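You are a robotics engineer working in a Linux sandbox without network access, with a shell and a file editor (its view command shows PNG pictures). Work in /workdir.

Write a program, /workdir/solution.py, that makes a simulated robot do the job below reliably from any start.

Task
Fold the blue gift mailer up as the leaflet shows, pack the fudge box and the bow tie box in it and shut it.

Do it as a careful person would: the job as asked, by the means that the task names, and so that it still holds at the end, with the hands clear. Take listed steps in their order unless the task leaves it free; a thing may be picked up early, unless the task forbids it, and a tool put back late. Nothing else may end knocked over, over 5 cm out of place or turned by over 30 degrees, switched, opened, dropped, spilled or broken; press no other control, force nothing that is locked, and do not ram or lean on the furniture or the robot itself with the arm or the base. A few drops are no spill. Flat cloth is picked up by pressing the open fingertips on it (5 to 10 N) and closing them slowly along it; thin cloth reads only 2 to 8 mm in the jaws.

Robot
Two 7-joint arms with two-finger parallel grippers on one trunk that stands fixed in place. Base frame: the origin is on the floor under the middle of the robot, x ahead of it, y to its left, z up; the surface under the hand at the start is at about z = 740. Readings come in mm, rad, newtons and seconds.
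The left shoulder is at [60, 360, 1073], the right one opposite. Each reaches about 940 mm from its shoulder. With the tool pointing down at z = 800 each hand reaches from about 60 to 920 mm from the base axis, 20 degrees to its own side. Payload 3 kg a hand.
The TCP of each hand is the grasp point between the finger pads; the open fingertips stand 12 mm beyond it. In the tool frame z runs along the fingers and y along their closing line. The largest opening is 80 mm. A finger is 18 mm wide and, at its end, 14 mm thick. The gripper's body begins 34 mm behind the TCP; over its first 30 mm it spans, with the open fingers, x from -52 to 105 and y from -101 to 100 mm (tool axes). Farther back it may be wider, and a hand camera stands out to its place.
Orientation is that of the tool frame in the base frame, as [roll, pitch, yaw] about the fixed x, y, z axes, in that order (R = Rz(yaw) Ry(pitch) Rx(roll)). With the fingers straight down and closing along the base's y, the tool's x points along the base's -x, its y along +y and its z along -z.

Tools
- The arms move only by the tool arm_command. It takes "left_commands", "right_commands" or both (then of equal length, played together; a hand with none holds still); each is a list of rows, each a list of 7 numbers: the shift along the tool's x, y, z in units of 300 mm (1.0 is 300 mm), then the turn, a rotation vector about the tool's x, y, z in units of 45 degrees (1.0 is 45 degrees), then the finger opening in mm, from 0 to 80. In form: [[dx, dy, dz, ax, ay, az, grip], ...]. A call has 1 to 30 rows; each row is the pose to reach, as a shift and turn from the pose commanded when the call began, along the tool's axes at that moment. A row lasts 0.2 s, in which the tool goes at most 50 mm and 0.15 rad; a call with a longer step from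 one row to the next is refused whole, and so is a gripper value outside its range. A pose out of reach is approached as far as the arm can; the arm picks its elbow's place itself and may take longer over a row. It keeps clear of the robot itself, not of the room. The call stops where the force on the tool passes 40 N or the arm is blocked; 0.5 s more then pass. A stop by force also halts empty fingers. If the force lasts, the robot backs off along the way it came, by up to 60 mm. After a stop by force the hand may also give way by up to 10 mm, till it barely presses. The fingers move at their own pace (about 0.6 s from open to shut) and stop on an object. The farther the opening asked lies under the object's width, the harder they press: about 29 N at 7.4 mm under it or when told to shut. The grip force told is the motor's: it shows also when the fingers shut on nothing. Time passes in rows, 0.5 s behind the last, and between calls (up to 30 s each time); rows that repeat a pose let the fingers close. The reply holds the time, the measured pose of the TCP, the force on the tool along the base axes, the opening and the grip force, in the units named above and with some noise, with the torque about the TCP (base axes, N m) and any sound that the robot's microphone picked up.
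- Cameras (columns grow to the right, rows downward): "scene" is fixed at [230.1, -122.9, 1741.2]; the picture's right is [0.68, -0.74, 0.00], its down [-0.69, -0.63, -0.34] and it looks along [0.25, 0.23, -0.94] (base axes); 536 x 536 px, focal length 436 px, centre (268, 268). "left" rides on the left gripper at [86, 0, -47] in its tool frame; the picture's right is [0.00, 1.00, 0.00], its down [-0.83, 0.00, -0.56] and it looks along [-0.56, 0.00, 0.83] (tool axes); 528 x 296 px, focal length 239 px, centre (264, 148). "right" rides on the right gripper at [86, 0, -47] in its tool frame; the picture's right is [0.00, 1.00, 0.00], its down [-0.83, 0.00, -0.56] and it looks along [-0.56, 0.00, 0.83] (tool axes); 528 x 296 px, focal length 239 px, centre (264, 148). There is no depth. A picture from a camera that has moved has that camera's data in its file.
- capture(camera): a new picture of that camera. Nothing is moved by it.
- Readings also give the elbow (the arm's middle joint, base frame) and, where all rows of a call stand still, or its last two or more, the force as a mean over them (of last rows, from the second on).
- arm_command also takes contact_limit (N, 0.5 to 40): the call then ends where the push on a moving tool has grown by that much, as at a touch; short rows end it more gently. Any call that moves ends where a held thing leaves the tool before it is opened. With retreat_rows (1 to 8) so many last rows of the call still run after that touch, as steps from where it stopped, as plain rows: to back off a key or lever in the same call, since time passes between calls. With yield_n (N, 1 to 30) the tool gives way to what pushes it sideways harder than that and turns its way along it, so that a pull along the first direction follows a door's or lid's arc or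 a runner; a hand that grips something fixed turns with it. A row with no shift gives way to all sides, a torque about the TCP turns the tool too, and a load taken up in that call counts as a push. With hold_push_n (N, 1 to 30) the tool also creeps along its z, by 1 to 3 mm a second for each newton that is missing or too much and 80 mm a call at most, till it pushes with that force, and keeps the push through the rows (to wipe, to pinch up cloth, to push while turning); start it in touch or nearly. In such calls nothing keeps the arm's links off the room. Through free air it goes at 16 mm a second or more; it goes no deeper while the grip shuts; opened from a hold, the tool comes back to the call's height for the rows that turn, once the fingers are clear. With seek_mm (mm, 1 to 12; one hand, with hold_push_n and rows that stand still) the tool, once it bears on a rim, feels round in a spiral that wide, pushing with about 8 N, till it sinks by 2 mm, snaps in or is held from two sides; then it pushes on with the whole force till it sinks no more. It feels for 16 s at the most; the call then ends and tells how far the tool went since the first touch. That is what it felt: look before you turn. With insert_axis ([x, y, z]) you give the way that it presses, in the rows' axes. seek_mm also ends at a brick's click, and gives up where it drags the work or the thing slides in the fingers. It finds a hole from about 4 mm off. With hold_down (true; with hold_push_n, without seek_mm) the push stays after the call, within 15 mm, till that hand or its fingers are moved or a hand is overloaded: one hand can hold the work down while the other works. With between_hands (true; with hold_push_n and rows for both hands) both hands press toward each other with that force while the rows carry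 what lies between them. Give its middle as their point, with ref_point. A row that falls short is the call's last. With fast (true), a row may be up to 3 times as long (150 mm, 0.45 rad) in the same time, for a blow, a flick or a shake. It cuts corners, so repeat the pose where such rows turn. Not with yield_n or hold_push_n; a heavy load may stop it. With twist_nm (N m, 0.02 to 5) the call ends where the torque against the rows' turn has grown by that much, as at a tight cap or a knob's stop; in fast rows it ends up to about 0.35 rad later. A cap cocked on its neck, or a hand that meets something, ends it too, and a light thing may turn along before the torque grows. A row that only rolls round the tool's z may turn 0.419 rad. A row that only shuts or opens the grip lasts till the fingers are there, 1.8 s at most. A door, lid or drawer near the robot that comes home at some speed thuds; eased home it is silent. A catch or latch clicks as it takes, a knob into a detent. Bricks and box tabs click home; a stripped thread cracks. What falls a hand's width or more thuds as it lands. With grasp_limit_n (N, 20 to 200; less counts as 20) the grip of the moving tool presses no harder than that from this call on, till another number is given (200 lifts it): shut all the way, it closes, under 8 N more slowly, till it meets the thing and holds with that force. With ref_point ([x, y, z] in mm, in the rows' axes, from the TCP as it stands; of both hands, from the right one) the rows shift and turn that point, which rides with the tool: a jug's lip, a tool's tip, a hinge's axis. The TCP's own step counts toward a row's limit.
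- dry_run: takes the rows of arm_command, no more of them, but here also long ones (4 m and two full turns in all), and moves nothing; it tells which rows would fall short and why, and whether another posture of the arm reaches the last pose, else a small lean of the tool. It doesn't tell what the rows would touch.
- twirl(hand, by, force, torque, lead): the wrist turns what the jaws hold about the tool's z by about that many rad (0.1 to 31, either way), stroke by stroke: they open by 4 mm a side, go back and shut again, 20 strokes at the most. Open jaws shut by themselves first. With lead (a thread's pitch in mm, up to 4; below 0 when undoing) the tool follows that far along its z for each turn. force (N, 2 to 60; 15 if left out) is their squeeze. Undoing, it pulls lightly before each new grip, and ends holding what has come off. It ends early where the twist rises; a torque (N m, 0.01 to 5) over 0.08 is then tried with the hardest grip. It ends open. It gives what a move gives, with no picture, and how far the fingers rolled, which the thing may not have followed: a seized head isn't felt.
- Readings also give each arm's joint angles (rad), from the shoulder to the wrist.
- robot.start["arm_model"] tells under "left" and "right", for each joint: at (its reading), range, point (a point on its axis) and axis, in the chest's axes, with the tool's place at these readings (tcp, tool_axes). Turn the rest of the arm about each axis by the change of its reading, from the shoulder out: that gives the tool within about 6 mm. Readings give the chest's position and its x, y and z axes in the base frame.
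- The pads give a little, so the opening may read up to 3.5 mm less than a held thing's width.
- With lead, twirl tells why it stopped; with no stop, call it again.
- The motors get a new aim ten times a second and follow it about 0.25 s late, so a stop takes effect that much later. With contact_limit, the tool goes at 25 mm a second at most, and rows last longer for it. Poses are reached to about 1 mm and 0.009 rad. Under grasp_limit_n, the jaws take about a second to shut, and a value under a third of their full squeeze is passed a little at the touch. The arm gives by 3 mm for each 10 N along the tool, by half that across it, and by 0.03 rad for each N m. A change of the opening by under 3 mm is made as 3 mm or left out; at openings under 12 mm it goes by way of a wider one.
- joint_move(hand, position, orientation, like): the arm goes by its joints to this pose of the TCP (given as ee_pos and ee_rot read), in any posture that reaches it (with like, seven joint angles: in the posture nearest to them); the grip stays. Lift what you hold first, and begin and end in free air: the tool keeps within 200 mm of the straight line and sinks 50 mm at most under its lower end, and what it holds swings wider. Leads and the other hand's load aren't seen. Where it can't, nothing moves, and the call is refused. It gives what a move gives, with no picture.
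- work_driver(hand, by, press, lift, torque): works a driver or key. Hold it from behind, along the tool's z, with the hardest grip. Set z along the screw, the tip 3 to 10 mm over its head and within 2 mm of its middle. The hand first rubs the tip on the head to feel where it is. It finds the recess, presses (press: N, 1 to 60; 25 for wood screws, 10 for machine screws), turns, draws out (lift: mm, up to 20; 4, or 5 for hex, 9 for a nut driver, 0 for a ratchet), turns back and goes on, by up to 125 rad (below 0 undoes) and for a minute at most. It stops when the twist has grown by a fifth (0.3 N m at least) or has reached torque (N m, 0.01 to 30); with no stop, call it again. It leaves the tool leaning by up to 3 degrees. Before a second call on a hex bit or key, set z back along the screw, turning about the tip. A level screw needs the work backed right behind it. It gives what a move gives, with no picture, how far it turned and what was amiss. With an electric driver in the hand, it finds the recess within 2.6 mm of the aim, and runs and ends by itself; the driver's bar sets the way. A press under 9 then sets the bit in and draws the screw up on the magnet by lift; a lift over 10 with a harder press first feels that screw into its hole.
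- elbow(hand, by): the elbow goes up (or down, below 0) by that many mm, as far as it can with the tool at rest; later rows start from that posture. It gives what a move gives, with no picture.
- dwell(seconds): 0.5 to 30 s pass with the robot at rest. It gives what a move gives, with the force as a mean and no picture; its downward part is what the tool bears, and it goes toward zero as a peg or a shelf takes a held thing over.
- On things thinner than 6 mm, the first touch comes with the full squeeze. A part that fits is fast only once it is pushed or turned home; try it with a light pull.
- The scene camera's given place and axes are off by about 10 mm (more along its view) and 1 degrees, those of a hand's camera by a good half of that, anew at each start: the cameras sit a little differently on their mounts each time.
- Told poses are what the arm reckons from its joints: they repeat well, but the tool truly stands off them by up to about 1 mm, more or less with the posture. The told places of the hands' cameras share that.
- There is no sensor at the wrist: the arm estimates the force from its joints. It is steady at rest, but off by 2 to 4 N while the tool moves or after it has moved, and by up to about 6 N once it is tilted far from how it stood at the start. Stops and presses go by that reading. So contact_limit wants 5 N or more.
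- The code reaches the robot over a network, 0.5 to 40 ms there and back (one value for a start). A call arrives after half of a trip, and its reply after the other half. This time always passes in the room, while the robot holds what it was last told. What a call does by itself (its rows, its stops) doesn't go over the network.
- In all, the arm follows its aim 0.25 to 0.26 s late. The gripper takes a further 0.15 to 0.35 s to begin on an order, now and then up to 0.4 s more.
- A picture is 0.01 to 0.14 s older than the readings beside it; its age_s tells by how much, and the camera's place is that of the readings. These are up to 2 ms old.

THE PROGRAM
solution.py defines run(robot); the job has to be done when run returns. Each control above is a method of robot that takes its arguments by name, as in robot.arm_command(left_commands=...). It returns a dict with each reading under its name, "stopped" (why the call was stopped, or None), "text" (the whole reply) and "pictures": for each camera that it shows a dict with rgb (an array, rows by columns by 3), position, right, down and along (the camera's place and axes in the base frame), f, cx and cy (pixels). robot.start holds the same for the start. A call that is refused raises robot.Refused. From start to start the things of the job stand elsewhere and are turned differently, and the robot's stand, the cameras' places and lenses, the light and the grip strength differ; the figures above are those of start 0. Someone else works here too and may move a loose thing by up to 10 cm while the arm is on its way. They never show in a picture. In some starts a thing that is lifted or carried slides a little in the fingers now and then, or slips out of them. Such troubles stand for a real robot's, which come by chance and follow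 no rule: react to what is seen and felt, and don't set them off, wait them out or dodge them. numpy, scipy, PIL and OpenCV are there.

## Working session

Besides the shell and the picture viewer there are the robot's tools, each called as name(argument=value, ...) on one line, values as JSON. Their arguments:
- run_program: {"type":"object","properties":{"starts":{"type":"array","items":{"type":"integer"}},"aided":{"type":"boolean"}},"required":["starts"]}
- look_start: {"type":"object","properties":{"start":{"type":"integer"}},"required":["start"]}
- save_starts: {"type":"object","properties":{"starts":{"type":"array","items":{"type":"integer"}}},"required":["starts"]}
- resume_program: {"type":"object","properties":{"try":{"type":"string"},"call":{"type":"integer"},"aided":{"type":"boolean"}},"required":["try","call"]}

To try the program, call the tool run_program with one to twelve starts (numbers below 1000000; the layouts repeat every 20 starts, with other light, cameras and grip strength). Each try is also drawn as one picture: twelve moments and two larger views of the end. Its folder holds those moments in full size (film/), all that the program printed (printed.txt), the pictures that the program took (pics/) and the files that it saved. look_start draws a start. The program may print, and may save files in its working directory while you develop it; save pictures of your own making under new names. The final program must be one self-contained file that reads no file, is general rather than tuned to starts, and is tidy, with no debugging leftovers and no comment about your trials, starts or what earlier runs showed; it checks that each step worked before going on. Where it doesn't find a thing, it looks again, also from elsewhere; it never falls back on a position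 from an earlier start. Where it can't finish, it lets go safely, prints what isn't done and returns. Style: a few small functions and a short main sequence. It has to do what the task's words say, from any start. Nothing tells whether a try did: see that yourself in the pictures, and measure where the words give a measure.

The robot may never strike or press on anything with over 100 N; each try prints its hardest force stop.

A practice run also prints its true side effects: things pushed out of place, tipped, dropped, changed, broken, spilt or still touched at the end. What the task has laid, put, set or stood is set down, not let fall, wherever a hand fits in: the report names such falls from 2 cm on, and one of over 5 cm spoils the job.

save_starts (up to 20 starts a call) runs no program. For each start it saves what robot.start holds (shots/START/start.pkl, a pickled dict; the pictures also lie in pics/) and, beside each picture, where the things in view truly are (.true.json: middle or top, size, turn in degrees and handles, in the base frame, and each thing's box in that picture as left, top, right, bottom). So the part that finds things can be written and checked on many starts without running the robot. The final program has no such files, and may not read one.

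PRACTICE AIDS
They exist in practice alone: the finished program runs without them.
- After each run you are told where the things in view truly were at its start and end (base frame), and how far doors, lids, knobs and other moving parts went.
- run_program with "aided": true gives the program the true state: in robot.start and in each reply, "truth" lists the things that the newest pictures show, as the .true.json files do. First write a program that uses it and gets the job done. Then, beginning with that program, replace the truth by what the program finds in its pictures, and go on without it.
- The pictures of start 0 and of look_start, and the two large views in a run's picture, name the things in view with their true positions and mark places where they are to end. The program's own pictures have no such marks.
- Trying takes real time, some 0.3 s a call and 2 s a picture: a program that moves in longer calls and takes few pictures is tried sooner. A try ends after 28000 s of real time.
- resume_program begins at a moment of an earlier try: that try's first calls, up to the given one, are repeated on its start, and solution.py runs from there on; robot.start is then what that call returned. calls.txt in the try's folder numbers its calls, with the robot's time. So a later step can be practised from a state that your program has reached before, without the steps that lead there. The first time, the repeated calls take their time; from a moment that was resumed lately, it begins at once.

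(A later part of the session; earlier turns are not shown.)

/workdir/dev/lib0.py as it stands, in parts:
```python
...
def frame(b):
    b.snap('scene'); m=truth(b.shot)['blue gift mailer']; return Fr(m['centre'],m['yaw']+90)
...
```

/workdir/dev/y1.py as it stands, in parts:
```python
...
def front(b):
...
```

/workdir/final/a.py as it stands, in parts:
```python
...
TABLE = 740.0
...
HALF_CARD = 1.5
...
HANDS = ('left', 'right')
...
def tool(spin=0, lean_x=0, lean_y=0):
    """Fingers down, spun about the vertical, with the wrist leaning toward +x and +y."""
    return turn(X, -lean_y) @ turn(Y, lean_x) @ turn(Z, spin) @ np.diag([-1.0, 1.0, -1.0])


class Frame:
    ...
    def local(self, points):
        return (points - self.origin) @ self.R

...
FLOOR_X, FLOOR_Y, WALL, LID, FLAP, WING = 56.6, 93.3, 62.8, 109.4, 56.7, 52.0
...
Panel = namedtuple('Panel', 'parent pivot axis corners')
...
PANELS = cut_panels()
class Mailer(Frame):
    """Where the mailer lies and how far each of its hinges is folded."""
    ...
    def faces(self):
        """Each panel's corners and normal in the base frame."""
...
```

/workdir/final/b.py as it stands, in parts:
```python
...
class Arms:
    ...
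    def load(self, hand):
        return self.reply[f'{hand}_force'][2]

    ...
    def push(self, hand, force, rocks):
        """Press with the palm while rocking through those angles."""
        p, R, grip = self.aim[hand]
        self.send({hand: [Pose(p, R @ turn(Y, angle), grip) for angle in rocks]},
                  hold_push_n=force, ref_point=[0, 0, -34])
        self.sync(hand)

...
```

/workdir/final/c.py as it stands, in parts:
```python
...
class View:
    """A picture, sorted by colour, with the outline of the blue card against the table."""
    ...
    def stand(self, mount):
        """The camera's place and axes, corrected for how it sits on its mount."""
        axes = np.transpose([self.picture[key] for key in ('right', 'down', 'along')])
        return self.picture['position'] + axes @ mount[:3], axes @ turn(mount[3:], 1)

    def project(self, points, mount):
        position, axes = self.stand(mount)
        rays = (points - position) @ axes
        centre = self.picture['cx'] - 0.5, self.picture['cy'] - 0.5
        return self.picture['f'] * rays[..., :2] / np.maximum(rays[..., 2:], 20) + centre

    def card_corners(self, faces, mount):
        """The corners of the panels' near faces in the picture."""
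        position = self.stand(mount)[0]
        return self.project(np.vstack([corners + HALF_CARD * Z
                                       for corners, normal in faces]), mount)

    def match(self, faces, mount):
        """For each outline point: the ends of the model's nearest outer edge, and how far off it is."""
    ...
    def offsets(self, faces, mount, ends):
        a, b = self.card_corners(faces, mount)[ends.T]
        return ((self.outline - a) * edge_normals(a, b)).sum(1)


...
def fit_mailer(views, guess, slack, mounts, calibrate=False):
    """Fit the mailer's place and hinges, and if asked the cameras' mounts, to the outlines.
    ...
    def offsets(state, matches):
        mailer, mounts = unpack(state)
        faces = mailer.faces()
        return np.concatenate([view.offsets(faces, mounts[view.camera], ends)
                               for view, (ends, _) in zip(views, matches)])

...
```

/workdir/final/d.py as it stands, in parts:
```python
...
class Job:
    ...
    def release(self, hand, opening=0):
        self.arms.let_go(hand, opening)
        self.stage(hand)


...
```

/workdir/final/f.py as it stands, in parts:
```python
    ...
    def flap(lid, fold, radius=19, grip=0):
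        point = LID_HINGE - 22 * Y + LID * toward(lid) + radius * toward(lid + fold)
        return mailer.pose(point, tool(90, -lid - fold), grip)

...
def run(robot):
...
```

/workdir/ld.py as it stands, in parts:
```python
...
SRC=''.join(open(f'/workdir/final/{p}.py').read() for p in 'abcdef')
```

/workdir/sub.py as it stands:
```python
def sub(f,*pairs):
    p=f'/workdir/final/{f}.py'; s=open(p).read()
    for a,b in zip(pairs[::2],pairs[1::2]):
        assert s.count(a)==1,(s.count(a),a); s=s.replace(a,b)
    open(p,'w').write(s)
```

```bash
cd /workdir; cat build.py final/dev.py; cat sub.py; cat fake.py
```

```text
try 072: CLOSING onto a thing always gives ~19N (even 1mm under); only OPENING gives spring law 3.9N/mm. pad friction ate 21N of palm. err>10mm resets commanded pose (press lost) -> use hold_push_n
try 073: opening 5->8.3 still 21N (20N rule always). both walls 88/90, 28N for 2.4s at g=11.5 -> rwt only 69 (back stayed 88). suspect crease moments on 7mm lever (~1N/deg) -> hold longer
try 074: no creep; rwt 69.5 is a HARD stop with inner wall untouched (total 268) -> tab stands on floor beside slot. so clamp g=7 then open only to 10 under push
try 075: open to 10.4 -> again 69 (foot y=85.5). Tabs/slots are REAL (tab to 227, touches floor at rwt 69.5; needs foot y>=86). must pass 71 while clamped -> rock about y under push
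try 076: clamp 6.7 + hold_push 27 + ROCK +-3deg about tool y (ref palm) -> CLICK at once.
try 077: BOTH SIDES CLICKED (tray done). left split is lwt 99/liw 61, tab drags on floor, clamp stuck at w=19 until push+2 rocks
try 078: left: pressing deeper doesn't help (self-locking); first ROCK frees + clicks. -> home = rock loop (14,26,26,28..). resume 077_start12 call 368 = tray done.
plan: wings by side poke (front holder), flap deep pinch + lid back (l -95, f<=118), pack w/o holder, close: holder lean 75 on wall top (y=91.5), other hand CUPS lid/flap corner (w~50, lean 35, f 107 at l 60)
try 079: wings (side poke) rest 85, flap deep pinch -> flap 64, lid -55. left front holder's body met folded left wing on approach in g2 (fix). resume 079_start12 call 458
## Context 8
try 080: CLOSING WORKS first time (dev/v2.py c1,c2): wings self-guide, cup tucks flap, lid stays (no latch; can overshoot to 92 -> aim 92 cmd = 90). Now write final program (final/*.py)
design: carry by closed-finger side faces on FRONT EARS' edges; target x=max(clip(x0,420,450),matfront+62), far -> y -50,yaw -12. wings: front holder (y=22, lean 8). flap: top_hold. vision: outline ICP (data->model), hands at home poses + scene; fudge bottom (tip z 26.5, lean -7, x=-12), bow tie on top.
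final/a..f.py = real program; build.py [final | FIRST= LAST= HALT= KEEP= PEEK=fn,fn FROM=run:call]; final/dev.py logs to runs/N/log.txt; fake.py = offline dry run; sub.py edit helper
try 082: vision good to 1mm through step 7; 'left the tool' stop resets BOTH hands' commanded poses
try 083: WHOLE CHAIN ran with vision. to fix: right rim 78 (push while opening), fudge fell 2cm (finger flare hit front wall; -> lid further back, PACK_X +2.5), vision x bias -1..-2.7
"""build.py [key=value ...] : FIRST LAST HALT KEEP PEEK PEEK_CAMS FROM=run:call ; 'final' builds without the tail"""
import sys,pickle,glob,numpy as np,py_compile
src=''.join(open(f'/workdir/final/{p}.py').read() for p in 'abcdef')
if 'final' not in sys.argv:
    o=dict(FIRST=0,LAST=99,HALT=1,KEEP=1,PEEK=(),PEEK_CAMS=('scene',),STATE=None,CALL0=0)
    for a in sys.argv[1:]:
        k,v=a.split('=')
        if k=='FROM':
            r,c=v.split(':'); d=pickle.load(open(glob.glob(f'/workdir/runs/{r}*/look{int(c):04d}.pkl')[0],'rb')); o['CALL0']=int(c)
            o['STATE']=dict(mounts={k:v.tolist() for k,v in d['mounts'].items()},place=d['place'].tolist(),angles={k:float(v) for k,v in d['angles'].items()},bench=d['bench'].tolist(),models=d['models'])
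        else: o[k]=tuple(v.split(',')) if k.startswith('PEEK') else int(v)
    src+='\n'+'; '.join(f'{k}={v!r}' for k,v in o.items())+open('/workdir/final/dev.py').read()
open('/workdir/solution.py','w').write(src); py_compile.compile('/workdir/solution.py',doraise=True)


# ---- development tail
import pickle, sys
_L = open('log.txt', 'w'); _T = {}; _N = [0]
def L(*a): print(*a, file=_L, flush=True)
_NAMES = {'front wall': 'front', 'back wall': 'back', 'lid': 'lid', 'tuck flap': 'flap'}
for _s in HANDS:
    _NAMES.update({f'{_s} {a}': f'{_s} {b}' for a, b in (('front ear',) * 2, ('back ear',) * 2, ('lid wing', 'wing'), ('outer wall', 'wall'), ('wall top', 'rim'), ('inner wall', 'liner'))})
def _sh(n): w = n.split(); return n[:2] if len(w) == 1 else w[0][0].upper() + (w[1][0] + 'e' if len(w) == 3 else w[1][:2])
class _R:
    def __init__(s, r): s.r = r; s.start = r.start; s.Refused = r.Refused; s.n = CALL0
    def __getattr__(s, k):
        def f(**kw):
            out = getattr(s.r, k)(**kw); s.n += 1
            if k == 'capture': _T.update({t['name'].replace('blue gift mailer ', ''): t for t in out.get('truth', [])})
            else:
                fr = sys._getframe(1); who = []
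                while fr and fr.f_code.co_name not in ('carry_out', 'run'):
                    if fr.f_code.co_name not in ('send', 'move', 'go'): who.append(f'{fr.f_code.co_name}:{fr.f_lineno}')
                    fr = fr.f_back
                L('  #', s.n, '<'.join(who[:3]), ' '.join(f"{h[0]}{np.round(out[h + '_force']).astype(int).tolist()}w{out[h + '_width']:.0f}" for h in HANDS), out.get('heard') or '', (out['stopped'] or '')[:90])
                if PEEK and any(w.split(':')[0] in PEEK for w in who):
                    _T.clear(); [s.capture(camera=c) for c in PEEK_CAMS]; L('  peek', _truth())
            return out
        return f
def _truth():
    m = _T.get('blue gift mailer')
    return (f"{m['centre'][:2]} {m['yaw'] + 90:.0f} t{m['tilt']} " if m else '') + ' '.join(f"{_sh(_NAMES[n])}={t['now']:.0f}" for n, t in sorted(_T.items()) if 'now' in t and abs(t['now']) > 1.5)
_cap, _loc, _fit, _carry = Job.capture, Job.locate, fit_mailer, carry_out
_U = []
def fit_mailer(*a, **k): r = _fit(*a, **k); _U.append(round(float(r[2]), 2)); return r
def _capture(s, *c): _T.clear(); return _cap(s, *c)
def _locate(s, folds):
    prior = (s.mailer.place, dict(s.mailer.angles)); _U.clear(); ok = _loc(s, folds); m = _T.get('blue gift mailer'); A = s.mailer.angles
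    if m: L(' look', s.robot.n, _U, 'err', np.round(s.mailer.place - np.r_[m['centre'][:2], m['yaw'] + 90], 1).tolist(), _truth(), '| off:', ' '.join(f"{_sh(_NAMES[n])}{A[_NAMES[n]] - t['now']:+.0f}" for n, t in sorted(_T.items()) if 'now' in t and abs(A[_NAMES[n]] - t['now']) > 3))
    else: L(' look', s.robot.n, _U, np.round(s.mailer.place, 1).tolist(), ' '.join(f'{_sh(n)}={a:.0f}' for n, a in A.items() if abs(a - prior[1][n]) > 2.5 or n in folds))
    pickle.dump(dict(pics={v.camera: v.picture for v in s.views} if KEEP else None, prior=prior, folds=folds, truth=dict(_T), mounts=s.mounts, place=s.mailer.place, angles=A, bench=s.bench and s.bench.place, models=s.arms.models), open(f'look{s.robot.n:04d}.pkl', 'wb'))
    return ok
Job.capture, Job.locate = _capture, _locate
_clear = clear_hands
class _End(BaseException): pass
def clear_hands(job):
    L('TROUBLE', str(sys.exc_info()[1])[:200]); job.capture('scene', 'left', 'right'); L('  ', _truth())
    if HALT: raise _End()
    _clear(job)
_worked = worked
def worked(job, step):
    ok = _worked(job, step); L('STEP', STEPS.index(step), step.name, 'ok' if ok else 'FAILED', 'call', job.robot.n, 't', round(job.arms.reply['clock']))
    if HALT and not ok: print('failed', step.name); raise _End()
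    return ok
def run(robot):
    robot = _R(robot)
    if STATE:
        robot.start = dict(robot.dwell(seconds=.5), arm_model=STATE['models'])
    job = Job(robot)
    try:
        if STATE:
            job.mounts = {k: np.array(v) for k, v in STATE['mounts'].items()}; job.mailer = Mailer(STATE['place'], STATE['angles']); job.bench = Frame(*STATE['bench']); job.look()
        else:
            job.survey(); job.bench = choose_bench(job); L('survey', _U, 'bench', job.bench.place.round(), {k: v.round(1).tolist() for k, v in job.mounts.items()}); job.locate({})
        for step in STEPS[FIRST:LAST]: _carry(job, step)
        print('done')
    except _End: pass
    except (Stuck, robot.Refused) as why:
        print('Stopped:', why); L('STOPPED', why)
        if not HALT: _clear(job)
def sub(f,*pairs):
    p=f'/workdir/final/{f}.py'; s=open(p).read()
    for a,b in zip(pairs[::2],pairs[1::2]):
        assert s.count(a)==1,(s.count(a),a); s=s.replace(a,b)
    open(p,'w').write(s)
"""dry run of all steps on a kinematic stand-in: python errors, reach, floor room"""
import sys
exec(''.join(open(f'/workdir/final/{p}.py').read() for p in 'abcdef'))
import pickle; sys.path.insert(0,'dev'); import model
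np.set_printoptions(precision=1,suppress=True,linewidth=200)
S=pickle.load(open('shots/12/start.pkl','rb'))
class Fake:
    class Refused(Exception): pass
    def __init__(s): s.start=S; s.r=dict(S); s.log=[]
    def get(s,h): return np.array(s.r[h+'_ee_pos']),Rotation.from_euler('xyz',s.r[h+'_ee_rot']).as_matrix()
    def put(s,h,p,R,g):
        s.r=dict(s.r); s.r[h+'_ee_pos']=p; s.r[h+'_ee_rot']=Rotation.from_matrix(R).as_euler('xyz'); s.r[h+'_width']=g
    def rec(s): s.log.append({h:(*s.get(h),s.r[h+'_width']) for h in HANDS})
    def arm_command(s,**k):
        st={h:s.get(h) for h in HANDS if h+'_commands' in k}; n=len(k[next(iter(st))+'_commands']); assert 0<n<=30,n
        for i in range(n):
            for h,(p,R) in st.items():
                r=np.array(k[h+'_commands'][i]); a,A=s.get(h); b,B=p+R@r[:3]*300,R@turn(r[3:6],45); assert np.linalg.norm(b-a)<=50 and np.linalg.norm(rotvec(A.T@B))<=.15 and 0<=r[6]<=80
                s.put(h,b,B,{0:2.9,39:44,44:49}.get(r[6],r[6]))
            s.rec()
        s.r['heard']='click, click' if 'hold_push_n' in k else None; return s.r
    def dwell(s,**k): return s.r
    def joint_move(s,hand,position,orientation,like):
        R=Rotation.from_euler('xyz',orientation).as_matrix(); e=arm_points(S['arm_model'][hand],like)[0]+S['chest position']-position
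        if np.linalg.norm(e)>3: print('  ik miss',hand,e)
        s.put(hand,np.array(position),R,s.r[hand+'_width']); return s.r
Arms.bear=lambda *a,**k:None; Job.capture=lambda *a:None; Job.locate=lambda *a:True
Job.find=lambda s,box:Frame(*s.bench.world((0,350*(1 if box is BOW_TIE else -1),0))[:2],40)
def main(place,start=None):
    f=Fake(); job=Job(f); job.bench=Frame(*place); job.mailer=Mailer(start or np.add(place,(20,0,0))); job.look(); print(place,start)
    for st in STEPS[:1 if start else 99]:
        f.log=[]; st.action(job,*st.args); job.mailer=Mailer(place,{**job.mailer.angles,**st.folds}); job.look()
        reach={h:max(np.linalg.norm(l[h][0]-210*l[h][1][:,2]-(60,360*SIDE[h],1073)) for l in f.log) for h in HANDS}; room=0; low=99; hh=[]
        for l in f.log:
            for h in HANDS:
                for n,v in model.hand(l[h][2]).items():
                    P=job.bench.local(v@l[h][1].T+l[h][0]); room=max([room,*np.abs(P[P[:,2]<26,1])])
                    if n[0]!='f': low=min(low,P[:,2].min())
        if 'hh' in sys.argv:
            for l in f.log[::3]:
                if np.linalg.norm(l['left'][0]-l['right'][0])<330: hh+=[r for r in model.report(l['left'],None,l['right'],8) if '/H.' in r]
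        print(f"  {st.name[:28]:28} reach {reach['left']:.0f} {reach['right']:.0f} room {room:.0f} low {low:.0f}",sorted(hh,key=lambda r:int(r.split()[1]))[:2])
if __name__=='__main__':
    main((535,-50,-12)); main((535,-50,-12),(628,-5,-66)); main((425,0,0),(419,-171,32))
    for h in HANDS:
        print(h,[(sp,round(arm_angles(S['arm_model'][h],SIDE[h],np.array([450,330*SIDE[h],-250]),tool(sp),55)[6],1)) for sp in (-120,-60,0,60,120)])
```

```bash
cd /workdir && cat ev.py ld.py; ls runs | tail -5; ls runs/083*; grep -v '#' runs/082*/log.txt | cut -c1-260; grep -v '#' runs/083*/log.txt | cut -c1-260
```

```text
import sys
from ld import *; exec(SRC)
N={'front wall':'front','back wall':'back','lid':'lid','tuck flap':'flap'}
for s in HANDS: N.update({f'{s} {a}':f'{s} {b}' for a,b in (('front ear',)*2,('back ear',)*2,('lid wing','wing'),('outer wall','wall'),('wall top','rim'),('inner wall','liner'))})
A={}
for r,cs_ in (('082',(57,197,266)),('083',(329,373,391,418,446,497,531,545))):
  for c in cs_:
    d=pickle.load(open(glob.glob(f'runs/{r}*/look{c:04d}.pkl')[0],'rb')); T=d['truth']; m=T['blue gift mailer']; tr=np.r_[m['centre'][:2],m['yaw']+90]
    A.update({N[n]:t['now'] for n,t in T.items() if 'now' in t}); V={c:View(c,p) for c,p in d['pics'].items()}; o=[]
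    for cams,sl in ((V,3),(["scene","left"],3),(["scene","right"],3)):
        vs=[V[k] for k in cams if k in V]
        if vs: f,_,u=fit_mailer(vs,Mailer(tr,A),{n:sl if abs(a)>3 else sl/6 for n,a in A.items()},d['mounts']); o.append(np.round(f.place-tr,1).tolist())
        else: o.append('-')
    print(c,*o,end=' | ')
import json,glob,pickle,cv2,numpy as np
np.set_printoptions(precision=2,suppress=True,linewidth=200)
def pic(f):
    d=json.load(open(f[:-4]+'.json')); d['rgb']=cv2.imread(f)[:,:,::-1].copy(); return d
def start(i):
    s=pickle.load(open(f'/workdir/shots/{i}/start.pkl','rb')); T={}
    for f in glob.glob(f'/workdir/shots/{i}/**/*.true.json',recursive=True):
        d=json.load(open(f))
        for t in (d if isinstance(d,list) else d.get('things',[])): T[t['name']]=t
    return s,T
SRC=''.join(open(f'/workdir/final/{p}.py').read() for p in 'abcdef')
079_start12
080_start12
081_start12
082_start12
083_start12
calls.txt
film
film.png
log.txt
look0260.pkl
look0270.pkl
look0319.pkl
look0329.pkl
look0364.pkl
look0373.pkl
look0391.pkl
look0400.pkl
look0418.pkl
look0428.pkl
look0446.pkl
look0473.pkl
look0497.pkl
look0507.pkl
look0521.pkl
look0531.pkl
look0545.pkl
pics
printed.txt
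solution.py
survey [0.01] bench [450.  -0.  -0.] {'scene': [-1.9, 2.7, 6.7, -0.4, -0.1, 0.2], 'left': [-4.8, -4.5, 9.4, 0.3, 0.1, 0.7], 'right': [-0.3, 4.4, -3.8, -0.1, -0.3, 0.3]}
 look 10 [0.02] err [-0.4, 0.8, 0.1] [453.0, 1.0] -2 t0  | off: 
 look 35 [0.02] err [-0.4, 0.5, 0.1] [453.0, 1.0] -2 t0  | off: 
 look 53 [0.03] err [-0.5, 0.2, 0.1] [453.0, 1.0] -2 t0  | off: 
 look 57 [0.02] err [-0.5, 0.5, 0.1] [453.0, 1.0] -2 t0  | off: 
STEP 0 lay the blank straight ok call 57 t 66
 look 108 [0.02, 0.02] err [-0.7, 0.9, 0.1] [456.0, 1.0] -2 t0 Rwi=16 | off: 
STEP 1 crease the front and back walls ok call 108 t 165
 look 118 [0.02] err [-0.3, -0.1, 0.2] [456.0, 1.0] -2 t0 ba=28 fr=18 | off: 
 look 132 [0.02, 0.36] err [-1.4, 0.3, 0.0] [457.0, 2.0] -2 t0 Rwi=16 | off: 
STEP 2 fold the back wall up ok call 132 t 205
 look 156 [0.01, 0.02] err [-1.3, 0.5, -0.3] [460.0, 1.0] -1 t0 Rwi=16 | off: 
STEP 3 fold the front wall up ok call 156 t 245
 look 166 [0.01] err [-0.7, -0.7, -0.3] [460.0, 2.0] -1 t0 ba=74 fr=83 Rwi=16 | off: 
 look 188 [0.0, 0.06] err [-0.9, -0.1, -0.4] [460.0, 2.0] -1 t0 Rbe=74 Rfe=80 Rwi=16 | off: 
STEP 4 fold the right ears in ok call 188 t 307
 look 197 [0.02] err [-1.1, 0.8, 0.0] [458.0, 1.0] -2 t0 ba=64 fr=83 Rbe=74 Rfe=80 Rwi=16 | off: 
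 look 219 [0.0, 0.06] err [-0.8, -0.3, -0.6] [458.0, 2.0] -1 t0 Lbe=76 Lfe=80 Rbe=74 Rfe=80 Rwi=16 | off: 
STEP 5 fold the left ears in ok call 219 t 373
 look 232 [0.01, 0.01] err [-0.7, 0.8, -0.7] [458.0, 1.0] -1 t0 Lbe=76 Lfe=80 Lli=13 Rbe=74 Rfe=80 Rli=13 Rwi=16 | off: Lli-9 Lri+9 Rli-7 Rri+7
STEP 6 crease the sides ok call 232 t 395
 look 242 [0.0] err [-0.6, -0.4, -0.2] [457.0, 1.0] -2 t0 ba=64 fr=80 Lbe=76 Lfe=80 Lli=13 Rbe=74 Rfe=80 | off: Lli-9 Lri+9
 look 255 [0.01, 0.01] err [-1.0, 0.3, -0.1] [457.0, 1.0] -2 t0 Lbe=76 Lfe=80 Lli=13 Rbe=74 Rfe=80 Rli=13 Rwi=16 | off: Lli-9 Rli-7 Rri+7
STEP 7 straighten the back wall ok call 255 t 429
 look 266 [0.01] err [-0.8, 0.1, -0.4] [455.0, 1.0] -2 t0 ba=76 fr=80 Lbe=76 Lfe=80 Rbe=74 Rfe=80 Rli=13 Rwi=16 | off: Rli-6
TROUBLE stopped in row 3 (right hand): the held thing left the tool; the commanded pose is now the measured one
   [453.0, 0.0] -2 t0 ba=89 fr=78 Lbe=76 Lfe=80 li=4 Rbe=90 Rfe=89 Rli=111 Rwi=15 Rwa=89 Rri=50
 look 260 [0.01] err [-0.8, 0.2, -0.1] [457.0, 2.0] -2 t0 Lbe=77 Lfe=81 Lli=14 Rbe=73 Rfe=80 Rli=13 Rwi=15 | off: Lli-10 Rli-7 Rri+7
 look 270 [0.0] err [-1.7, -0.3, 0.1] [457.0, 2.0] -2 t0 ba=75 fr=81 Lbe=77 Lfe=81 Rbe=73 Rfe=80 Rli=13 Rwi=15 | off: Rbe-3 Rli-6
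 look 319 [0.0, 0.08] err [-1.0, 0.3, -0.1] [456.0, 2.0] -2 t0 Lbe=77 Lfe=81 Lli=14 Rbe=90 Rfe=90 Rli=101 Rwi=15 Rwa=90 Rri=79 | off: Lli-10 Lri+9 Rli-12 Rri+9
STEP 8 fold and lock the right side ok call 319 t 536
 look 329 [0.01] err [-1.4, -0.4, -1.1] [455.0, 2.0] -2 t2 ba=89 fr=90 Lbe=77 Lfe=81 Rli=101 Rwi=15 Rwa=90 Rri=79 | off: Rli-12 Rri+9
 look 364 [0.0, 0.1] err [-2.1, 0.5, -0.7] [455.0, 1.0] -2 t0 ba=89 fr=89 Lbe=90 Lfe=90 Lli=90 Lwa=90 Lri=90 Rli=101 Rwi=15 Rwa=90 Rri=78 | off: Lri-3 Rli-12 Rri+9
STEP 9 fold and lock the left side ok call 364 t 614
 look 373 [0.0] err [-2.4, -0.1, -0.1] [454.0, 1.0] -3 t0 ba=89 fr=89 Lli=90 Lwa=90 Lri=90 Rli=101 Rwi=15 Rwa=90 Rri=78 | off: Lri-3 Rli-12 Rri+9
 look 391 [0.01, 0.06] err [-2.7, -0.1, -0.0] [454.0, 1.0] -3 t0 ba=90 fr=89 Lli=90 Lwi=84 Lwa=90 Lri=90 Rli=101 Rwi=15 Rwa=90 Rri=78 | off: Lri-3 Rli-12 Rri+9
STEP 10 fold the left wing ok call 391 t 663
 look 400 [0.03] err [-1.4, 1.0, -0.1] [452.0, 1.0] -3 t1 ba=90 fr=89 Lli=90 Lwi=84 Lwa=90 Lri=90 Rli=101 Rwi=15 Rwa=90 Rri=78 | off: Lri-3 Rli-12 Rri+8
 look 418 [0.02, 0.06] err [-2.5, 0.4, -0.1] [452.0, 1.0] -3 t0 ba=90 fr=89 Lli=90 Lwi=84 Lwa=90 Lri=90 Rli=101 Rwi=85 Rwa=90 Rri=78 | off: Lri-3 Rli-12 Rri+8
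STEP 11 fold the right wing ok call 418 t 712
 look 428 [0.02] err [-2.6, 0.3, -0.1] [452.0, -1.0] -3 t0 ba=90 fr=89 Lli=90 Lwi=84 Lwa=90 Lri=90 Rli=101 Rwi=84 Rwa=90 Rri=78 | off: Lri-3 Rli-12 Rri+8
 look 446 [0.0, 0.01] err [-1.2, 0.2, 0.2] [451.0, -2.0] -4 t0 ba=90 fr=89 Lli=90 Lwi=84 Lwa=90 Lri=90 li=-58 Rli=101 Rwi=84 Rwa=90 Rri=78 fl=65 | off: Lri-4 Rli-12 Rri+8
STEP 12 fold the flap ok call 446 t 761
 look 473 [0.0] err [-1.2, 0.5, -0.7] [444.0, -2.0] -3 t0 ba=90 fr=89 Lli=90 Lwi=84 Lwa=90 Lri=90 li=-55 Rli=101 Rwi=84 Rwa=90 Rri=78 fl=65 | off: Lri-4 Rli-12 Rri+8
STEP 13 pack the fudge box ok call 473 t 798
 look 497 [0.0] err [-1.2, 0.5, -0.0] [437.0, -1.0] -3 t0 ba=90 fr=89 Lli=90 Lwi=84 Lwa=90 Lri=90 li=-55 Rli=101 Rwi=84 Rwa=90 Rri=78 fl=65 | off: Lri-4 Rli-12 Rri+7
STEP 14 pack the bow tie box ok call 497 t 832
 look 507 [0.0] err [-1.5, 0.7, -0.0] [437.0, -1.0] -3 t0 ba=90 fr=89 Lli=90 Lwi=84 Lwa=90 Lri=90 li=-55 Rli=101 Rwi=84 Rwa=90 Rri=78 fl=65 | off: Lri-4 Rli-12 Rri+7
 look 521 [0.0, 0.36] err [-1.0, 0.6, -0.5] [436.0, -1.0] -3 t0 ba=91 fr=89 Lli=86 Lwi=87 Lwa=90 Lri=95 li=38 Rli=101 Rwi=88 Rwa=90 Rri=78 fl=65 | off: Lli+4 Lwi-4 Lri-9 Rli-12 Rwi-4 Rri+7
STEP 15 lower the lid ok call 521 t 877
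 look 531 [0.0] err [-1.3, 0.3, -0.3] [436.0, -1.0] -3 t0 ba=91 fr=89 Lli=86 Lwi=87 Lwa=90 Lri=95 li=38 Rli=101 Rwi=88 Rwa=90 Rri=78 fl=65 | off: Lli+4 Lwi-4 Lri-9 Rli-12 Rwi-4 Rri+7
 look 545 [0.0, 0.1] err [-1.1, 0.2, -0.4] [436.0, -1.0] -3 t0 ba=91 fr=89 Lli=86 Lwi=88 Lwa=90 Lri=95 li=91 Rli=101 Rwi=89 Rwa=90 Rri=78 fl=88 | off: Lli+4 Lwi-5 Lri-10 Rli-12 Rwi-6 Rri+6
STEP 16 shut the lid ok call 545 t 919
```

```bash
cd /workdir && cat > ev2.py <<'E'
import sys
from ld import *; exec(SRC)
N={'front wall':'front','back wall':'back','lid':'lid','tuck flap':'flap'}
for s in HANDS: N.update({f'{s} {a}':f'{s} {b}' for a,b in (('front ear',)*2,('back ear',)*2,('lid wing','wing'),('outer wall','wall'),('wall top','rim'),('inner wall','liner'))})
D=[];A={}
for r,cs_ in (('082',(57,156,197,266)),('083',(329,373,391,418,446,497,531,545))):
  for c in cs_:
    d=pickle.load(open(glob.glob(f'runs/{r}*/look{c:04d}.pkl')[0],'rb')); T=d['truth']; m=T['blue gift mailer']; tr=np.r_[m['centre'][:2],m['yaw']+90]
    A.update({N[n]:t['now'] for n,t in T.items() if 'now' in t})
    if c==156: A.update(front=81,back=76)
    D.append((c,tr,dict(A),[View(c,p) for c,p in d['pics'].items()],d['mounts']))
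def var(kn,kz,ko):
    def cc(self,faces,mount):
        pos=self.stand(mount)[0]
        return self.project(np.vstack([c+kn*n*np.sign((pos-c[0])@n)+kz*Z-ko*(n-n[2]*Z) for c,n in faces]),mount)
    View.card_corners=cc
    E=np.array([fit_mailer(V,Mailer(tr,A),{n:3 if abs(a)>3 else .5 for n,a in A.items()},mo)[0].place-tr for c,tr,A,V,mo in D])
    print(kn,kz,ko,'x',E[:,0].round(1),'y',np.abs(E[:,1]).max().round(1),'yaw',np.abs(E[:,2]).max().round(1))
for v in ((0,1.5,0),(1.5,0,0),(0,1.5,1.5),(0,0,1.5),(0,0.7,1.5),(0,0,0)): var(*v)
E
python3 ev2.py
```

```text
0 1.5 0 x [-0.4 -1.6 -1.7 -0.6 -2.4 -2.6 -2.3 -2.1 -2.4 -2.3 -1.8 -2.1] y 0.7 yaw 1.5
1.5 0 0 x [-0.4 -1.3 -1.3 -0.5 -1.5 -1.  -2.  -2.3 -0.9 -1.8 -1.  -0.7] y 2.3 yaw 1.3
0 1.5 1.5 x [-0.4 -1.7 -1.9 -0.6 -1.8 -2.1 -1.9 -1.4 -1.4 -1.2 -1.5 -1.9] y 1.1 yaw 1.3
0 0 1.5 x [-0.3 -1.3 -1.5 -0.3 -1.6 -2.  -1.7 -1.3 -1.5 -2.  -1.  -1.2] y 1.5 yaw 1.4
0 0.7 1.5 x [-0.4 -1.5 -1.7 -0.4 -1.7 -2.1 -1.8 -0.9 -1.8 -2.  -1.4 -1.5] y 1.3 yaw 1.3
0 0 0 x [-0.3 -1.2 -1.2 -0.3 -2.2 -2.4 -2.1 -1.9 -2.2 -2.2 -1.6 -1.8] y 1.1 yaw 1.5
```

```bash
cd /workdir && sed -i '$d' ev2.py && cat > /tmp/e3.py <<'E'
exec(open('/workdir/ev2.py').read())
own=[(n,i) for n,p in PANELS.items() for i in range(len(p.corners))]
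for c,tr,A,V,mo in D:
  if c in (57,373,545):
    F=Mailer(tr,A).faces(); C=Mailer(tr,A).local(np.vstack([x for x,_ in F]))
    for v in V:
        ends,far=v.match(F,mo[v.camera]); off=v.offsets(F,mo[v.camera],ends); o=[]
        s=np.linalg.norm(v.stand(mo[v.camera])[0]-np.r_[tr[:2],TABLE])/v.picture['f']
        for e in sorted(set(map(tuple,ends))):
            k=(ends==e).all(1)
            if k.sum()>(9 if c>57 else 14): o.append(f"{np.round(C[list(e)].mean(0)).astype(int).tolist()}:{np.median(off[k])*s:.1f}".replace(' ',''))
        print(c,v.camera,' '.join(o))
E
python3 /tmp/e3.py 2>&1 | cut -c1-420 || true; cp /tmp/e3.py e3.py; python3 e3.py | cut -c1-420
```

```text
57 scene [-119,0,2]:0.0 [286,0,2]:-1.5 [0,-223,2]:0.3
57 left [-119,0,2]:-0.1 [286,0,2]:-0.6 [-80,140,2]:1.9 [-52,193,2]:1.4 [52,193,2]:-0.2 [0,223,2]:0.2 [0,-223,2]:-0.5
57 right [-119,0,2]:0.4 [286,0,2]:-1.0 [-80,-140,2]:0.9 [-52,-193,2]:0.5 [0,-223,2]:-2.0 [52,-193,2]:-0.3
373 scene [-57,0,2]:2.7 [58,0,230]:-7.1 [58,108,157]:-5.5 [0,94,64]:-0.9 [51,-107,157]:-4.4
373 left [-57,0,2]:3.2 [0,93,2]:-0.0 [-57,0,2]:3.2 [58,76,192]:-5.3 [57,134,131]:-2.1 [0,93,2]:-0.1 [57,94,33]:-0.8
545 scene [-57,0,2]:2.7 [-57,0,2]:2.3 [56,0,64]:-1.2 [56,0,64]:-1.0 [0,94,64]:-0.9 [0,94,64]:-0.9
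545 left [-57,0,2]:2.1 [0,93,2]:0.0 [-57,0,2]:2.0 [56,0,64]:-0.7 [56,0,64]:-0.6 [0,93,2]:0.2 [57,94,33]:-0.0 [-57,-93,33]:0.8 [0,-94,64]:1.9 [0,-94,64]:1.7
545 right [-57,0,2]:3.0 [0,-93,2]:-0.8 [-57,0,2]:2.2 [56,0,64]:-1.1 [56,0,64]:-0.9 [0,94,64]:0.8 [0,94,64]:0.8 [57,-93,33]:-1.0 [0,-93,2]:-0.6
57 scene [-119,0,2]:0.0 [286,0,2]:-1.5 [0,-223,2]:0.3
57 left [-119,0,2]:-0.1 [286,0,2]:-0.6 [-80,140,2]:1.9 [-52,193,2]:1.4 [52,193,2]:-0.2 [0,223,2]:0.2 [0,-223,2]:-0.5
57 right [-119,0,2]:0.4 [286,0,2]:-1.0 [-80,-140,2]:0.9 [-52,-193,2]:0.5 [0,-223,2]:-2.0 [52,-193,2]:-0.3
373 scene [-57,0,2]:2.7 [58,0,230]:-7.1 [58,108,157]:-5.5 [0,94,64]:-0.9 [51,-107,157]:-4.4
373 left [-57,0,2]:3.2 [0,93,2]:-0.0 [-57,0,2]:3.2 [58,76,192]:-5.3 [57,134,131]:-2.1 [0,93,2]:-0.1 [57,94,33]:-0.8
545 scene [-57,0,2]:2.7 [-57,0,2]:2.3 [56,0,64]:-1.2 [56,0,64]:-1.0 [0,94,64]:-0.9 [0,94,64]:-0.9
545 left [-57,0,2]:2.1 [0,93,2]:0.0 [-57,0,2]:2.0 [56,0,64]:-0.7 [56,0,64]:-0.6 [0,93,2]:0.2 [57,94,33]:-0.0 [-57,-93,33]:0.8 [0,-94,64]:1.9 [0,-94,64]:1.7
545 right [-57,0,2]:3.0 [0,-93,2]:-0.8 [-57,0,2]:2.2 [56,0,64]:-1.1 [56,0,64]:-0.9 [0,94,64]:0.8 [0,94,64]:0.8 [57,-93,33]:-1.0 [0,-93,2]:-0.6
```

```bash
cd /workdir && cat > e3.py <<'E'
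exec(open('/workdir/ev2.py').read())
PANELS['front'].corners[:,2]=-1.5
for v in ((0,1.5,0),(0,0,0)): var(*v)
E
python3 e3.py
```

```text
0 1.5 0 x [-0.5 -1.6 -1.7 -0.5  0.2  0.1  0.5  0.7  0.5  0.4  0.9  0.8] y 1.3 yaw 0.7
0 0 0 x [-0.5 -1.2 -1.2 -0.2  0.5  0.4  0.7  0.9  0.7  0.7  1.2  1.1] y 1.6 yaw 0.8
```

```bash
cd /workdir && cat > /tmp/ed.py <<'E'
import sys; sys.path.insert(0,'/workdir')
from sub import sub
sub('c','''    def card_corners(self, faces, mount):
        """The corners of the panels' near faces in the picture."""
        position = self.stand(mount)[0]
        return self.project(np.vstack([corners + HALF_CARD * Z
                                       for corners, normal in faces]), mount)

''','',
"corners = self.card_corners(faces, mount)","corners = self.project(np.vstack(faces), mount)",
"[len(c) for c, _ in faces]","[len(face) for face in faces]",
"a, b = self.card_corners(faces, mount)[ends.T]","a, b = self.project(np.vstack(faces), mount)[ends.T]")
sub('a','''    """The panels of the flat blank, each after the one it is hinged to."""
    def panel(parent, pivot, axis, corners):
        corners = np.array([(x, y, HALF_CARD) for x, y in corners])
        if np.cross(corners[1] - corners[0], corners[2] - corners[1])[2] < 0:
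            corners = corners[::-1]
        return Panel(parent, np.array([*pivot, HALF_CARD]), axis, corners)
''','''    """The panels of the flat blank, each after the one it is hinged to.

    Their corners lie in the face that shows: the underside for what stands up at the front.
    """
    def panel(parent, pivot, axis, corners):
        face = 0.5 if np.mean(corners, 0)[0] < -FLOOR_X else 2 * HALF_CARD
        return Panel(parent, np.array([*pivot, HALF_CARD]), axis, np.array([(x, y, face) for x, y in corners]))
''',
'''"""Each panel's corners and normal in the base frame."""''','''"""Each panel's corners in the base frame."""''',
"faces.append((panel.corners @ Q.T + moves[name][1], Q[:, 2]))","faces.append(panel.corners @ Q.T + moves[name][1])",
"for corners, _ in self.faces()","for corners in self.faces()",
"GRIP_DEPTH = 11.0 ","GRIP_DEPTH = 9.0  ","PACK_X = -11.0 ","PACK_X = 2.0   ")
sub('b','''    def push(self, hand, force, rocks):
        """Press with the palm while rocking through those angles."""
        p, R, grip = self.aim[hand]
''','''    def push(self, hand, force, grip, rocks):
        """Press with the palm while rocking through those angles."""
        p, R, _ = self.aim[hand]
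''')
sub('d',"for corners, _ in mailer.faces()]","for corners in mailer.faces()]","91.3 * s","92.3 * s")
sub('e',"arms.push(hand, 26, [0] * 12)","arms.push(hand, 26, CLAMP, [0] * 12)","arms.push(hand, force, [1,","arms.push(hand, force, CLAMP, [1,",
"tool(), 6.7)","tool(), CLAMP)","ROLL_X = -18\n","ROLL_X = -18\nCLAMP = 6.7                     # the opening that clamps a double wall\n",
"    job.release(hand, 20)\n","    arms.push(hand, 24, 20, [0] * 8)\n    job.release(hand)\n")
sub('f',"(-55, 60), (-65, 75), (-75, 90), (-85, 103), (-95, 116))],","(-55, 60), (-65, 75), (-75, 90), (-95, 110), (-114, 117))],",
"[flap(-75, 95, 40, 60), flap(-55, 72, 85, 60)]","[flap(-90, 95, 40, 60), flap(-68, 72, 85, 60)]",
"{'lid': -55, 'flap': 64}","{'lid': -68, 'flap': 64}",
"tool(-90 * s, -7)","tool(-90 * s, -4)","box.width + 8","box.width + 6","(92.3, -4)","(91.5, -4)")
E
python3 /tmp/ed.py && python3 fake.py | cut -c1-100 | head -20 && python3 build.py FIRST=8 FROM=082:255
```

```text
(535, -50, -12) None
  lay the blank straight       reach 575 527 room 407 low 46 []
  crease the front and back wa reach 762 769 room 238 low 14 []
  fold the back wall up        reach 566 812 room 274 low 19 []
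  fold the front wall up       reach 566 520 room 274 low 19 []
  fold the right ears in       reach 538 493 room 236 low 7 []
  fold the left ears in        reach 625 489 room 236 low 7 []
  crease the sides             reach 571 489 room 246 low 42 []
  straighten the back wall     reach 537 710 room 0 low 47 []
  fold and lock the right side reach 739 501 room 301 low 23 []
  fold and lock the left side  reach 579 473 room 301 low 23 []
  fold the left wing           reach 593 488 room 0 low 85 []
  fold the right wing          reach 550 470 room 0 low 85 []
  fold the flap                reach 579 696 room 0 low 36 []
  pack the fudge box           reach 539 572 room 390 low 55 []
  pack the bow tie box         reach 630 488 room 390 low 55 []
  lower the lid                reach 579 786 room 0 low 36 []
  shut the lid                 reach 579 589 room 0 low 36 []
(535, -50, -12) (628, -5, -66)
  lay the blank straight       reach 728 563 room 407 low 46 []
```

resume_program(try="082_start12", call=255, aided=true)

```text
start 12: the program ran to its end; ended at 914 s after 289 calls; force stops 0; side effects: none; picture: runs/084_start12/film.png
truly, at the start (base frame, mm): blue gift mailer middle [453.0, 1.0, 741.0], turned -92.0 degrees; fudge box middle [481.0, -343.0, 749.0], turned 102.0 degrees; blue gift mailer inside top [457.0, 1.0, 743.0], turned -92.0 degrees; bow tie box middle [493.0, 328.0, 749.0], turned 135.0 degrees; blue gift mailer left inner wall middle [459.0, 195.0, 741.0], turned to 0.0 degrees (shut 90.0, open 0.0); blue gift mailer left back ear middle [543.0, 114.0, 741.0], turned to 0.0 degrees (shut 90.0, open 0.0); blue gift mailer left wall top middle [458.0, 161.0, 741.0], turned to 0.0 degrees (shut 90.0, open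 0.0); blue gift mailer left outer wall middle [457.0, 126.0, 741.0], turned to -0.0 degrees (shut 90.0, open 0.0); blue gift mailer right inner wall middle [448.0, -193.0, 741.0], turned to 0.0 degrees (shut 90.0, open 0.0); blue gift mailer left lid wing middle [631.0, 101.0, 741.0], turned to 0.0 degrees (shut 90.0, open 0.0); blue gift mailer right lid wing middle [625.0, -109.0, 741.0], turned to 0.0 degrees (shut 90.0, open 0.0); blue gift mailer right back ear middle [537.0, -116.0, 741.0], turned to 0.0 degrees (shut 90.0, open 0.0); blue gift mailer right wall top middle [449.0, -159.0, 741.0], turned to 0.0 degrees (shut 90.0, open 0.0); blue gift mailer right outer wall middle [450.0, -124.0, 741.0], turned to -0.0 degrees (shut 90.0, open 0.0); blue gift mailer left front ear middle [370.0, 118.0, 741.0], turned to -0.0 degrees (shut 90.0, open 0.0); blue gift mailer back wall middle [541.0, -1.0, 741.0], turned to -0.0 degrees (shut 90.0, open 0.0)
truly, at the end (base frame, mm): blue gift mailer right wall top middle [441.0, -87.0, 805.0], turned to 87.9 degrees (shut 90.0, open 0.0); blue gift mailer left wall top middle [454.0, 93.0, 805.0], turned to 89.8 degrees (shut 90.0, open 0.0); blue gift mailer right lid wing middle [442.0, -79.0, 779.0], turned to 89.0 degrees (shut 90.0, open 0.0); blue gift mailer right outer wall middle [441.0, -90.0, 773.0], turned to 89.6 degrees (shut 90.0, open 0.0); blue gift mailer right inner wall middle [441.0, -83.0, 774.0], turned to 91.4 degrees (shut 90.0, open 0.0); blue gift mailer left lid wing middle [455.0, 85.0, 779.0], turned to 89.0 degrees (shut 90.0, open 0.0); blue gift mailer left outer wall middle [454.0, 97.0, 773.0], turned to 89.6 degrees (shut 90.0, open 0.0); blue gift mailer left inner wall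 middle [454.0, 89.0, 774.0], turned to 89.5 degrees (shut 90.0, open 0.0); blue gift mailer lid middle [448.0, 3.0, 802.0], turned to 91.3 degrees (shut 90.0, open 0.0); blue gift mailer front wall middle [391.0, 7.0, 773.0], turned to 89.3 degrees (shut 90.0, open 0.0); blue gift mailer tuck flap middle [394.0, 7.0, 772.0], turned to 88.3 degrees (shut 90.0, open 0.0); blue gift mailer back wall middle [503.0, -1.0, 773.0], turned to 91.0 degrees (shut 90.0, open 0.0)
truly, parts that move: blue gift mailer left inner wall turns from 90 (shut) to 0 (open) degrees: 0 at the start, 0 to 100.6 on the way, 89.5 at the end; blue gift mailer left back ear turns from 90 (shut) to 0 (open) degrees: 0 at the start, 0 to 90.1 on the way, 89.5 at the end; blue gift mailer left wall top turns from 90 (shut) to 0 (open) degrees: 0 at the start, -0.5 to 99.2 on the way, 89.8 at the end; blue gift mailer left outer wall turns from 90 (shut) to 0 (open) degrees: -0 at the start, -0 to 90.4 on the way, 89.6 at the end; blue gift mailer right inner wall turns from 90 (shut) to 0 (open) degrees: 0 at the start, 0 to 123.1 on the way, 91.4 at the end; blue gift mailer left lid wing turns from 90 (shut) to 0 (open) degrees: 0 at the start, 0 to 147.6 on the way, 89 at the end; blue gift mailer right lid wing turns from 90 (shut) to 0 (open) degrees: 0 at the start, 0 to 148.2 on the way, 89 at the end; blue gift mailer right back ear turns from 90 (shut) to 0 (open) degrees: 0 at the start, 0 to 102.7 on the way, 89.5 at the end
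done
```

```bash
cd /workdir && cat > lg.py <<'E'
"""lg.py run... : compact summary; lg.py run -v a b : calls a..b"""
import sys,glob,re
a=sys.argv[1:]
if '-v' in a:
    lo,hi=map(int,a[2:4])
    for l in open(glob.glob(f'/workdir/runs/{a[0]}*/log.txt')[0]):
        m=re.match(r'\s+(?:#|look) (\d+)',l)
        if m: n=int(m[1])
        if 'n' in dir() and lo<=n<=hi: print(re.sub(r', ',',',l.strip())[:230])
    sys.exit()
for r in a:
  for f in sorted(glob.glob(f'/workdir/runs/{r}*/log.txt')):
    T=open(f).read(); E=[list(map(float,x.split(','))) for x in re.findall(r'err \[(.*?)\]',T)]
    st=re.findall(r'STEP (\d+) .* (ok|FAILED) call (\d+)',T); U=[min(map(float,x.split(','))) for x in re.findall(r'look \d+ \[(.*?)\]',T)]
    print(f.split('/')[-2],'bench',*re.findall(r'bench (\[.*?\])',T),' '.join(f"{s}{'!' if o!='ok' else ''}:{c}" for s,o,c in st),'| err',[(min(e[i] for e in E),max(e[i] for e in E)) for i in range(3)] if E else '','misfit',max(U or [0]))
    L=T.splitlines()
    for i,l in enumerate(L):
        if l.startswith(('TROUBLE','STOPPED')): print('   ',L[i-1].strip()[:150],'\n   ',l[:150],'\n   ',L[i+1].strip()[:200] if i+1<len(L) and '#' not in L[i+1] else '')
        if 'FAILED' in l: print('   ',L[i-1].strip()[:260])
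E
python3 lg.py 084; grep look runs/084*/log.txt | cut -c1-70; python3 lg.py 084 -v 425 447 | cut -c1-110
```

```text
084_start12 bench 8:318 9:361 10:389 11:416 12:444 13:471 14:495 15:520 16:544 | err [(-2.6, -0.8), (-1.0, 0.7), (-0.8, -0.0)] misfit 0.03
  # 257 overlook:500<look:538 l[1, 0, 0]w80 r[1, 1, 0]w80  
 look 260 [0.0] err [-0.8, -0.0, -0.0] [457.0, 2.0] -2 t0 Lbe=77 Lfe=8
  # 268 overlook:500<look:538<fold_first_side:983 l[3, -2, 8]w3 r[-1, 
 look 270 [0.01] err [-1.1, 0.6, -0.2] [456.0, 2.0] -2 t0 ba=76 fr=81 
  # 315 overlook:500<look:538 l[1, 0, 0]w80 r[0, 0, 0]w80  
 look 318 [0.0, 0.09] err [-1.7, 0.7, -0.8] [455.0, 2.0] -2 t0 Lbe=77 
  # 325 overlook:500<look:538<fold_second_side:995 l[0, 0, 0]w80 r[0, 
 look 327 [0.01] err [-1.2, -0.3, -0.3] [454.0, 2.0] -3 t2 ba=88 fr=90
  # 358 overlook:500<look:538 l[1, 1, 0]w80 r[0, 1, 1]w80  
 look 361 [0.0, 0.12] err [-1.1, -0.1, -0.0] [453.0, 3.0] -3 t0 ba=89 
  # 369 overlook:500<look:538<fold_wing:1019 l[-1, 1, -1]w80 r[-1, -1,
 look 371 [0.0] err [-1.0, 0.1, -0.3] [451.0, 3.0] -3 t0 ba=89 fr=89 L
  # 386 overlook:500<look:538 l[0, 1, -2]w80 r[0, 1, -1]w80  
 look 389 [0.0, 0.06] err [-1.8, 0.7, -0.3] [451.0, 3.0] -3 t0 ba=90 f
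  # 396 overlook:500<look:538<fold_wing:1019 l[-1, 2, 8]w3 r[0, 2, 0]w
 look 398 [0.02] err [-1.9, 0.5, -0.2] [449.0, 3.0] -3 t0 ba=90 fr=89 
  # 413 overlook:500<look:538 l[0, 0, 0]w80 r[-1, 1, 0]w80  
 look 416 [0.01, 0.06] err [-1.8, 0.3, -0.2] [450.0, 3.0] -3 t0 ba=90 
  # 424 overlook:500<look:538<fold_flap:1037 l[2, -1, 15]w44 r[0, 0, -
 look 426 [0.01] err [-1.8, 0.1, -0.4] [450.0, 3.0] -3 t0 ba=90 fr=89 
  # 441 overlook:500<look:538 l[0, 2, -1]w80 r[0, 2, 0]w80  
 look 444 [0.01, 0.27] err [-2.0, -0.2, -0.2] [448.0, 4.0] -4 t0 ba=90
  # 468 overlook:500<look:538 l[0, 0, -2]w80 r[1, 2, 1]w80  
 look 471 [0.01] err [-1.5, 0.1, -0.3] [448.0, 4.0] -4 t0 ba=90 fr=89 
  # 492 overlook:500<look:538 l[0, 0, -1]w80 r[0, 1, 0]w80  
 look 495 [0.01] err [-1.5, -0.1, -0.3] [448.0, 4.0] -4 t0 ba=90 fr=89
  # 504 overlook:500<look:538<lower_lid:1085 l[1, 1, 16]w44 r[0, 2, 0]
 look 506 [0.01] err [-2.3, -1.0, -0.4] [448.0, 4.0] -4 t0 ba=90 fr=89
  # 517 overlook:500<look:538 l[-1, 0, 0]w80 r[0, 2, 0]w80  
 look 520 [0.03, 0.41] err [-0.9, 0.4, -0.8] [447.0, 3.0] -4 t0 ba=91 
  # 528 overlook:500<look:538<shut_lid:1103 l[0, 0, 11]w44 r[0, 1, 0]w
 look 530 [0.01] err [-1.9, -0.1, -0.3] [447.0, 3.0] -4 t0 ba=91 fr=89
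  # 541 overlook:500<look:538 l[0, 0, -1]w80 r[-1, 1, -1]w80  
 look 544 [0.0, 0.1] err [-2.6, 0.4, -0.7] [448.0, 3.0] -4 t0 ba=91 fr
look 426 [0.01] err [-1.8,0.1,-0.4] [450.0,3.0] -3 t0 ba=90 fr=89 Lli=90 Lwi=85 Lwa=90 Lri=90 Rli=91 Rwi=84 Rw
# 427 fold_flap:1043 l[0,-2,14]w44 r[0,1,1]w50
# 428 approach:259<fold_flap:1044 l[0,-1,12]w44 r[1,2,0]w50
# 429 grip:267<pinch:596<fold_flap:1045 l[-1,-1,12]w44 r[0,1,-1]w3
# 430 fold_flap:1046 l[1,0,13]w44 r[2,0,3]w3
# 431 fold_flap:1046 l[1,1,13]w44 r[3,-2,2]w3
# 432 wait:287<fold_flap:1049 l[1,0,13]w44 r[3,-2,1]w3
# 433 grip:267<fold_flap:1050 l[1,0,14]w44 r[3,1,0]w30
# 434 fold_flap:1051 l[0,0,11]w44 r[0,2,-1]w60
# 435 shift:263<fold_flap:1052 l[0,0,12]w44 r[0,2,-1]w60
# 436 shift:263<let_go:305<release:561 l[2,1,3]w44 r[0,2,-1]w60
# 437 shift:263<let_go:308<release:561 l[1,-2,-2]w44 r[0,2,-1]w60
# 438 shift:263<let_go:309<release:561 l[1,-1,-2]w44 r[0,1,-1]w60
# 439 posture:291<stage:558<release:562 l[2,1,-2]w44 r[1,2,0]w60
# 440 posture:293<stage:558<release:562 l[3,1,-1]w44 r[0,1,-1]w60
# 441 overlook:500<look:538 l[0,2,-1]w80 r[0,2,0]w80
look 444 [0.01,0.27] err [-2.0,-0.2,-0.2] [448.0,4.0] -4 t0 ba=90 fr=89 Lli=90 Lwi=85 Lwa=90 Lri=90 li=-70 Rli
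STEP 12 fold the flap ok call 444 t 755
# 445 posture:291<stage:558<pack:1061 l[0,2,0]w80 r[0,1,0]w80
# 446 posture:293<stage:558<pack:1061 l[0,2,-1]w80 r[0,1,0]w80
# 447 posture:291<stage:558<pack:1061 l[0,1,1]w80 r[0,1,0]w80
```

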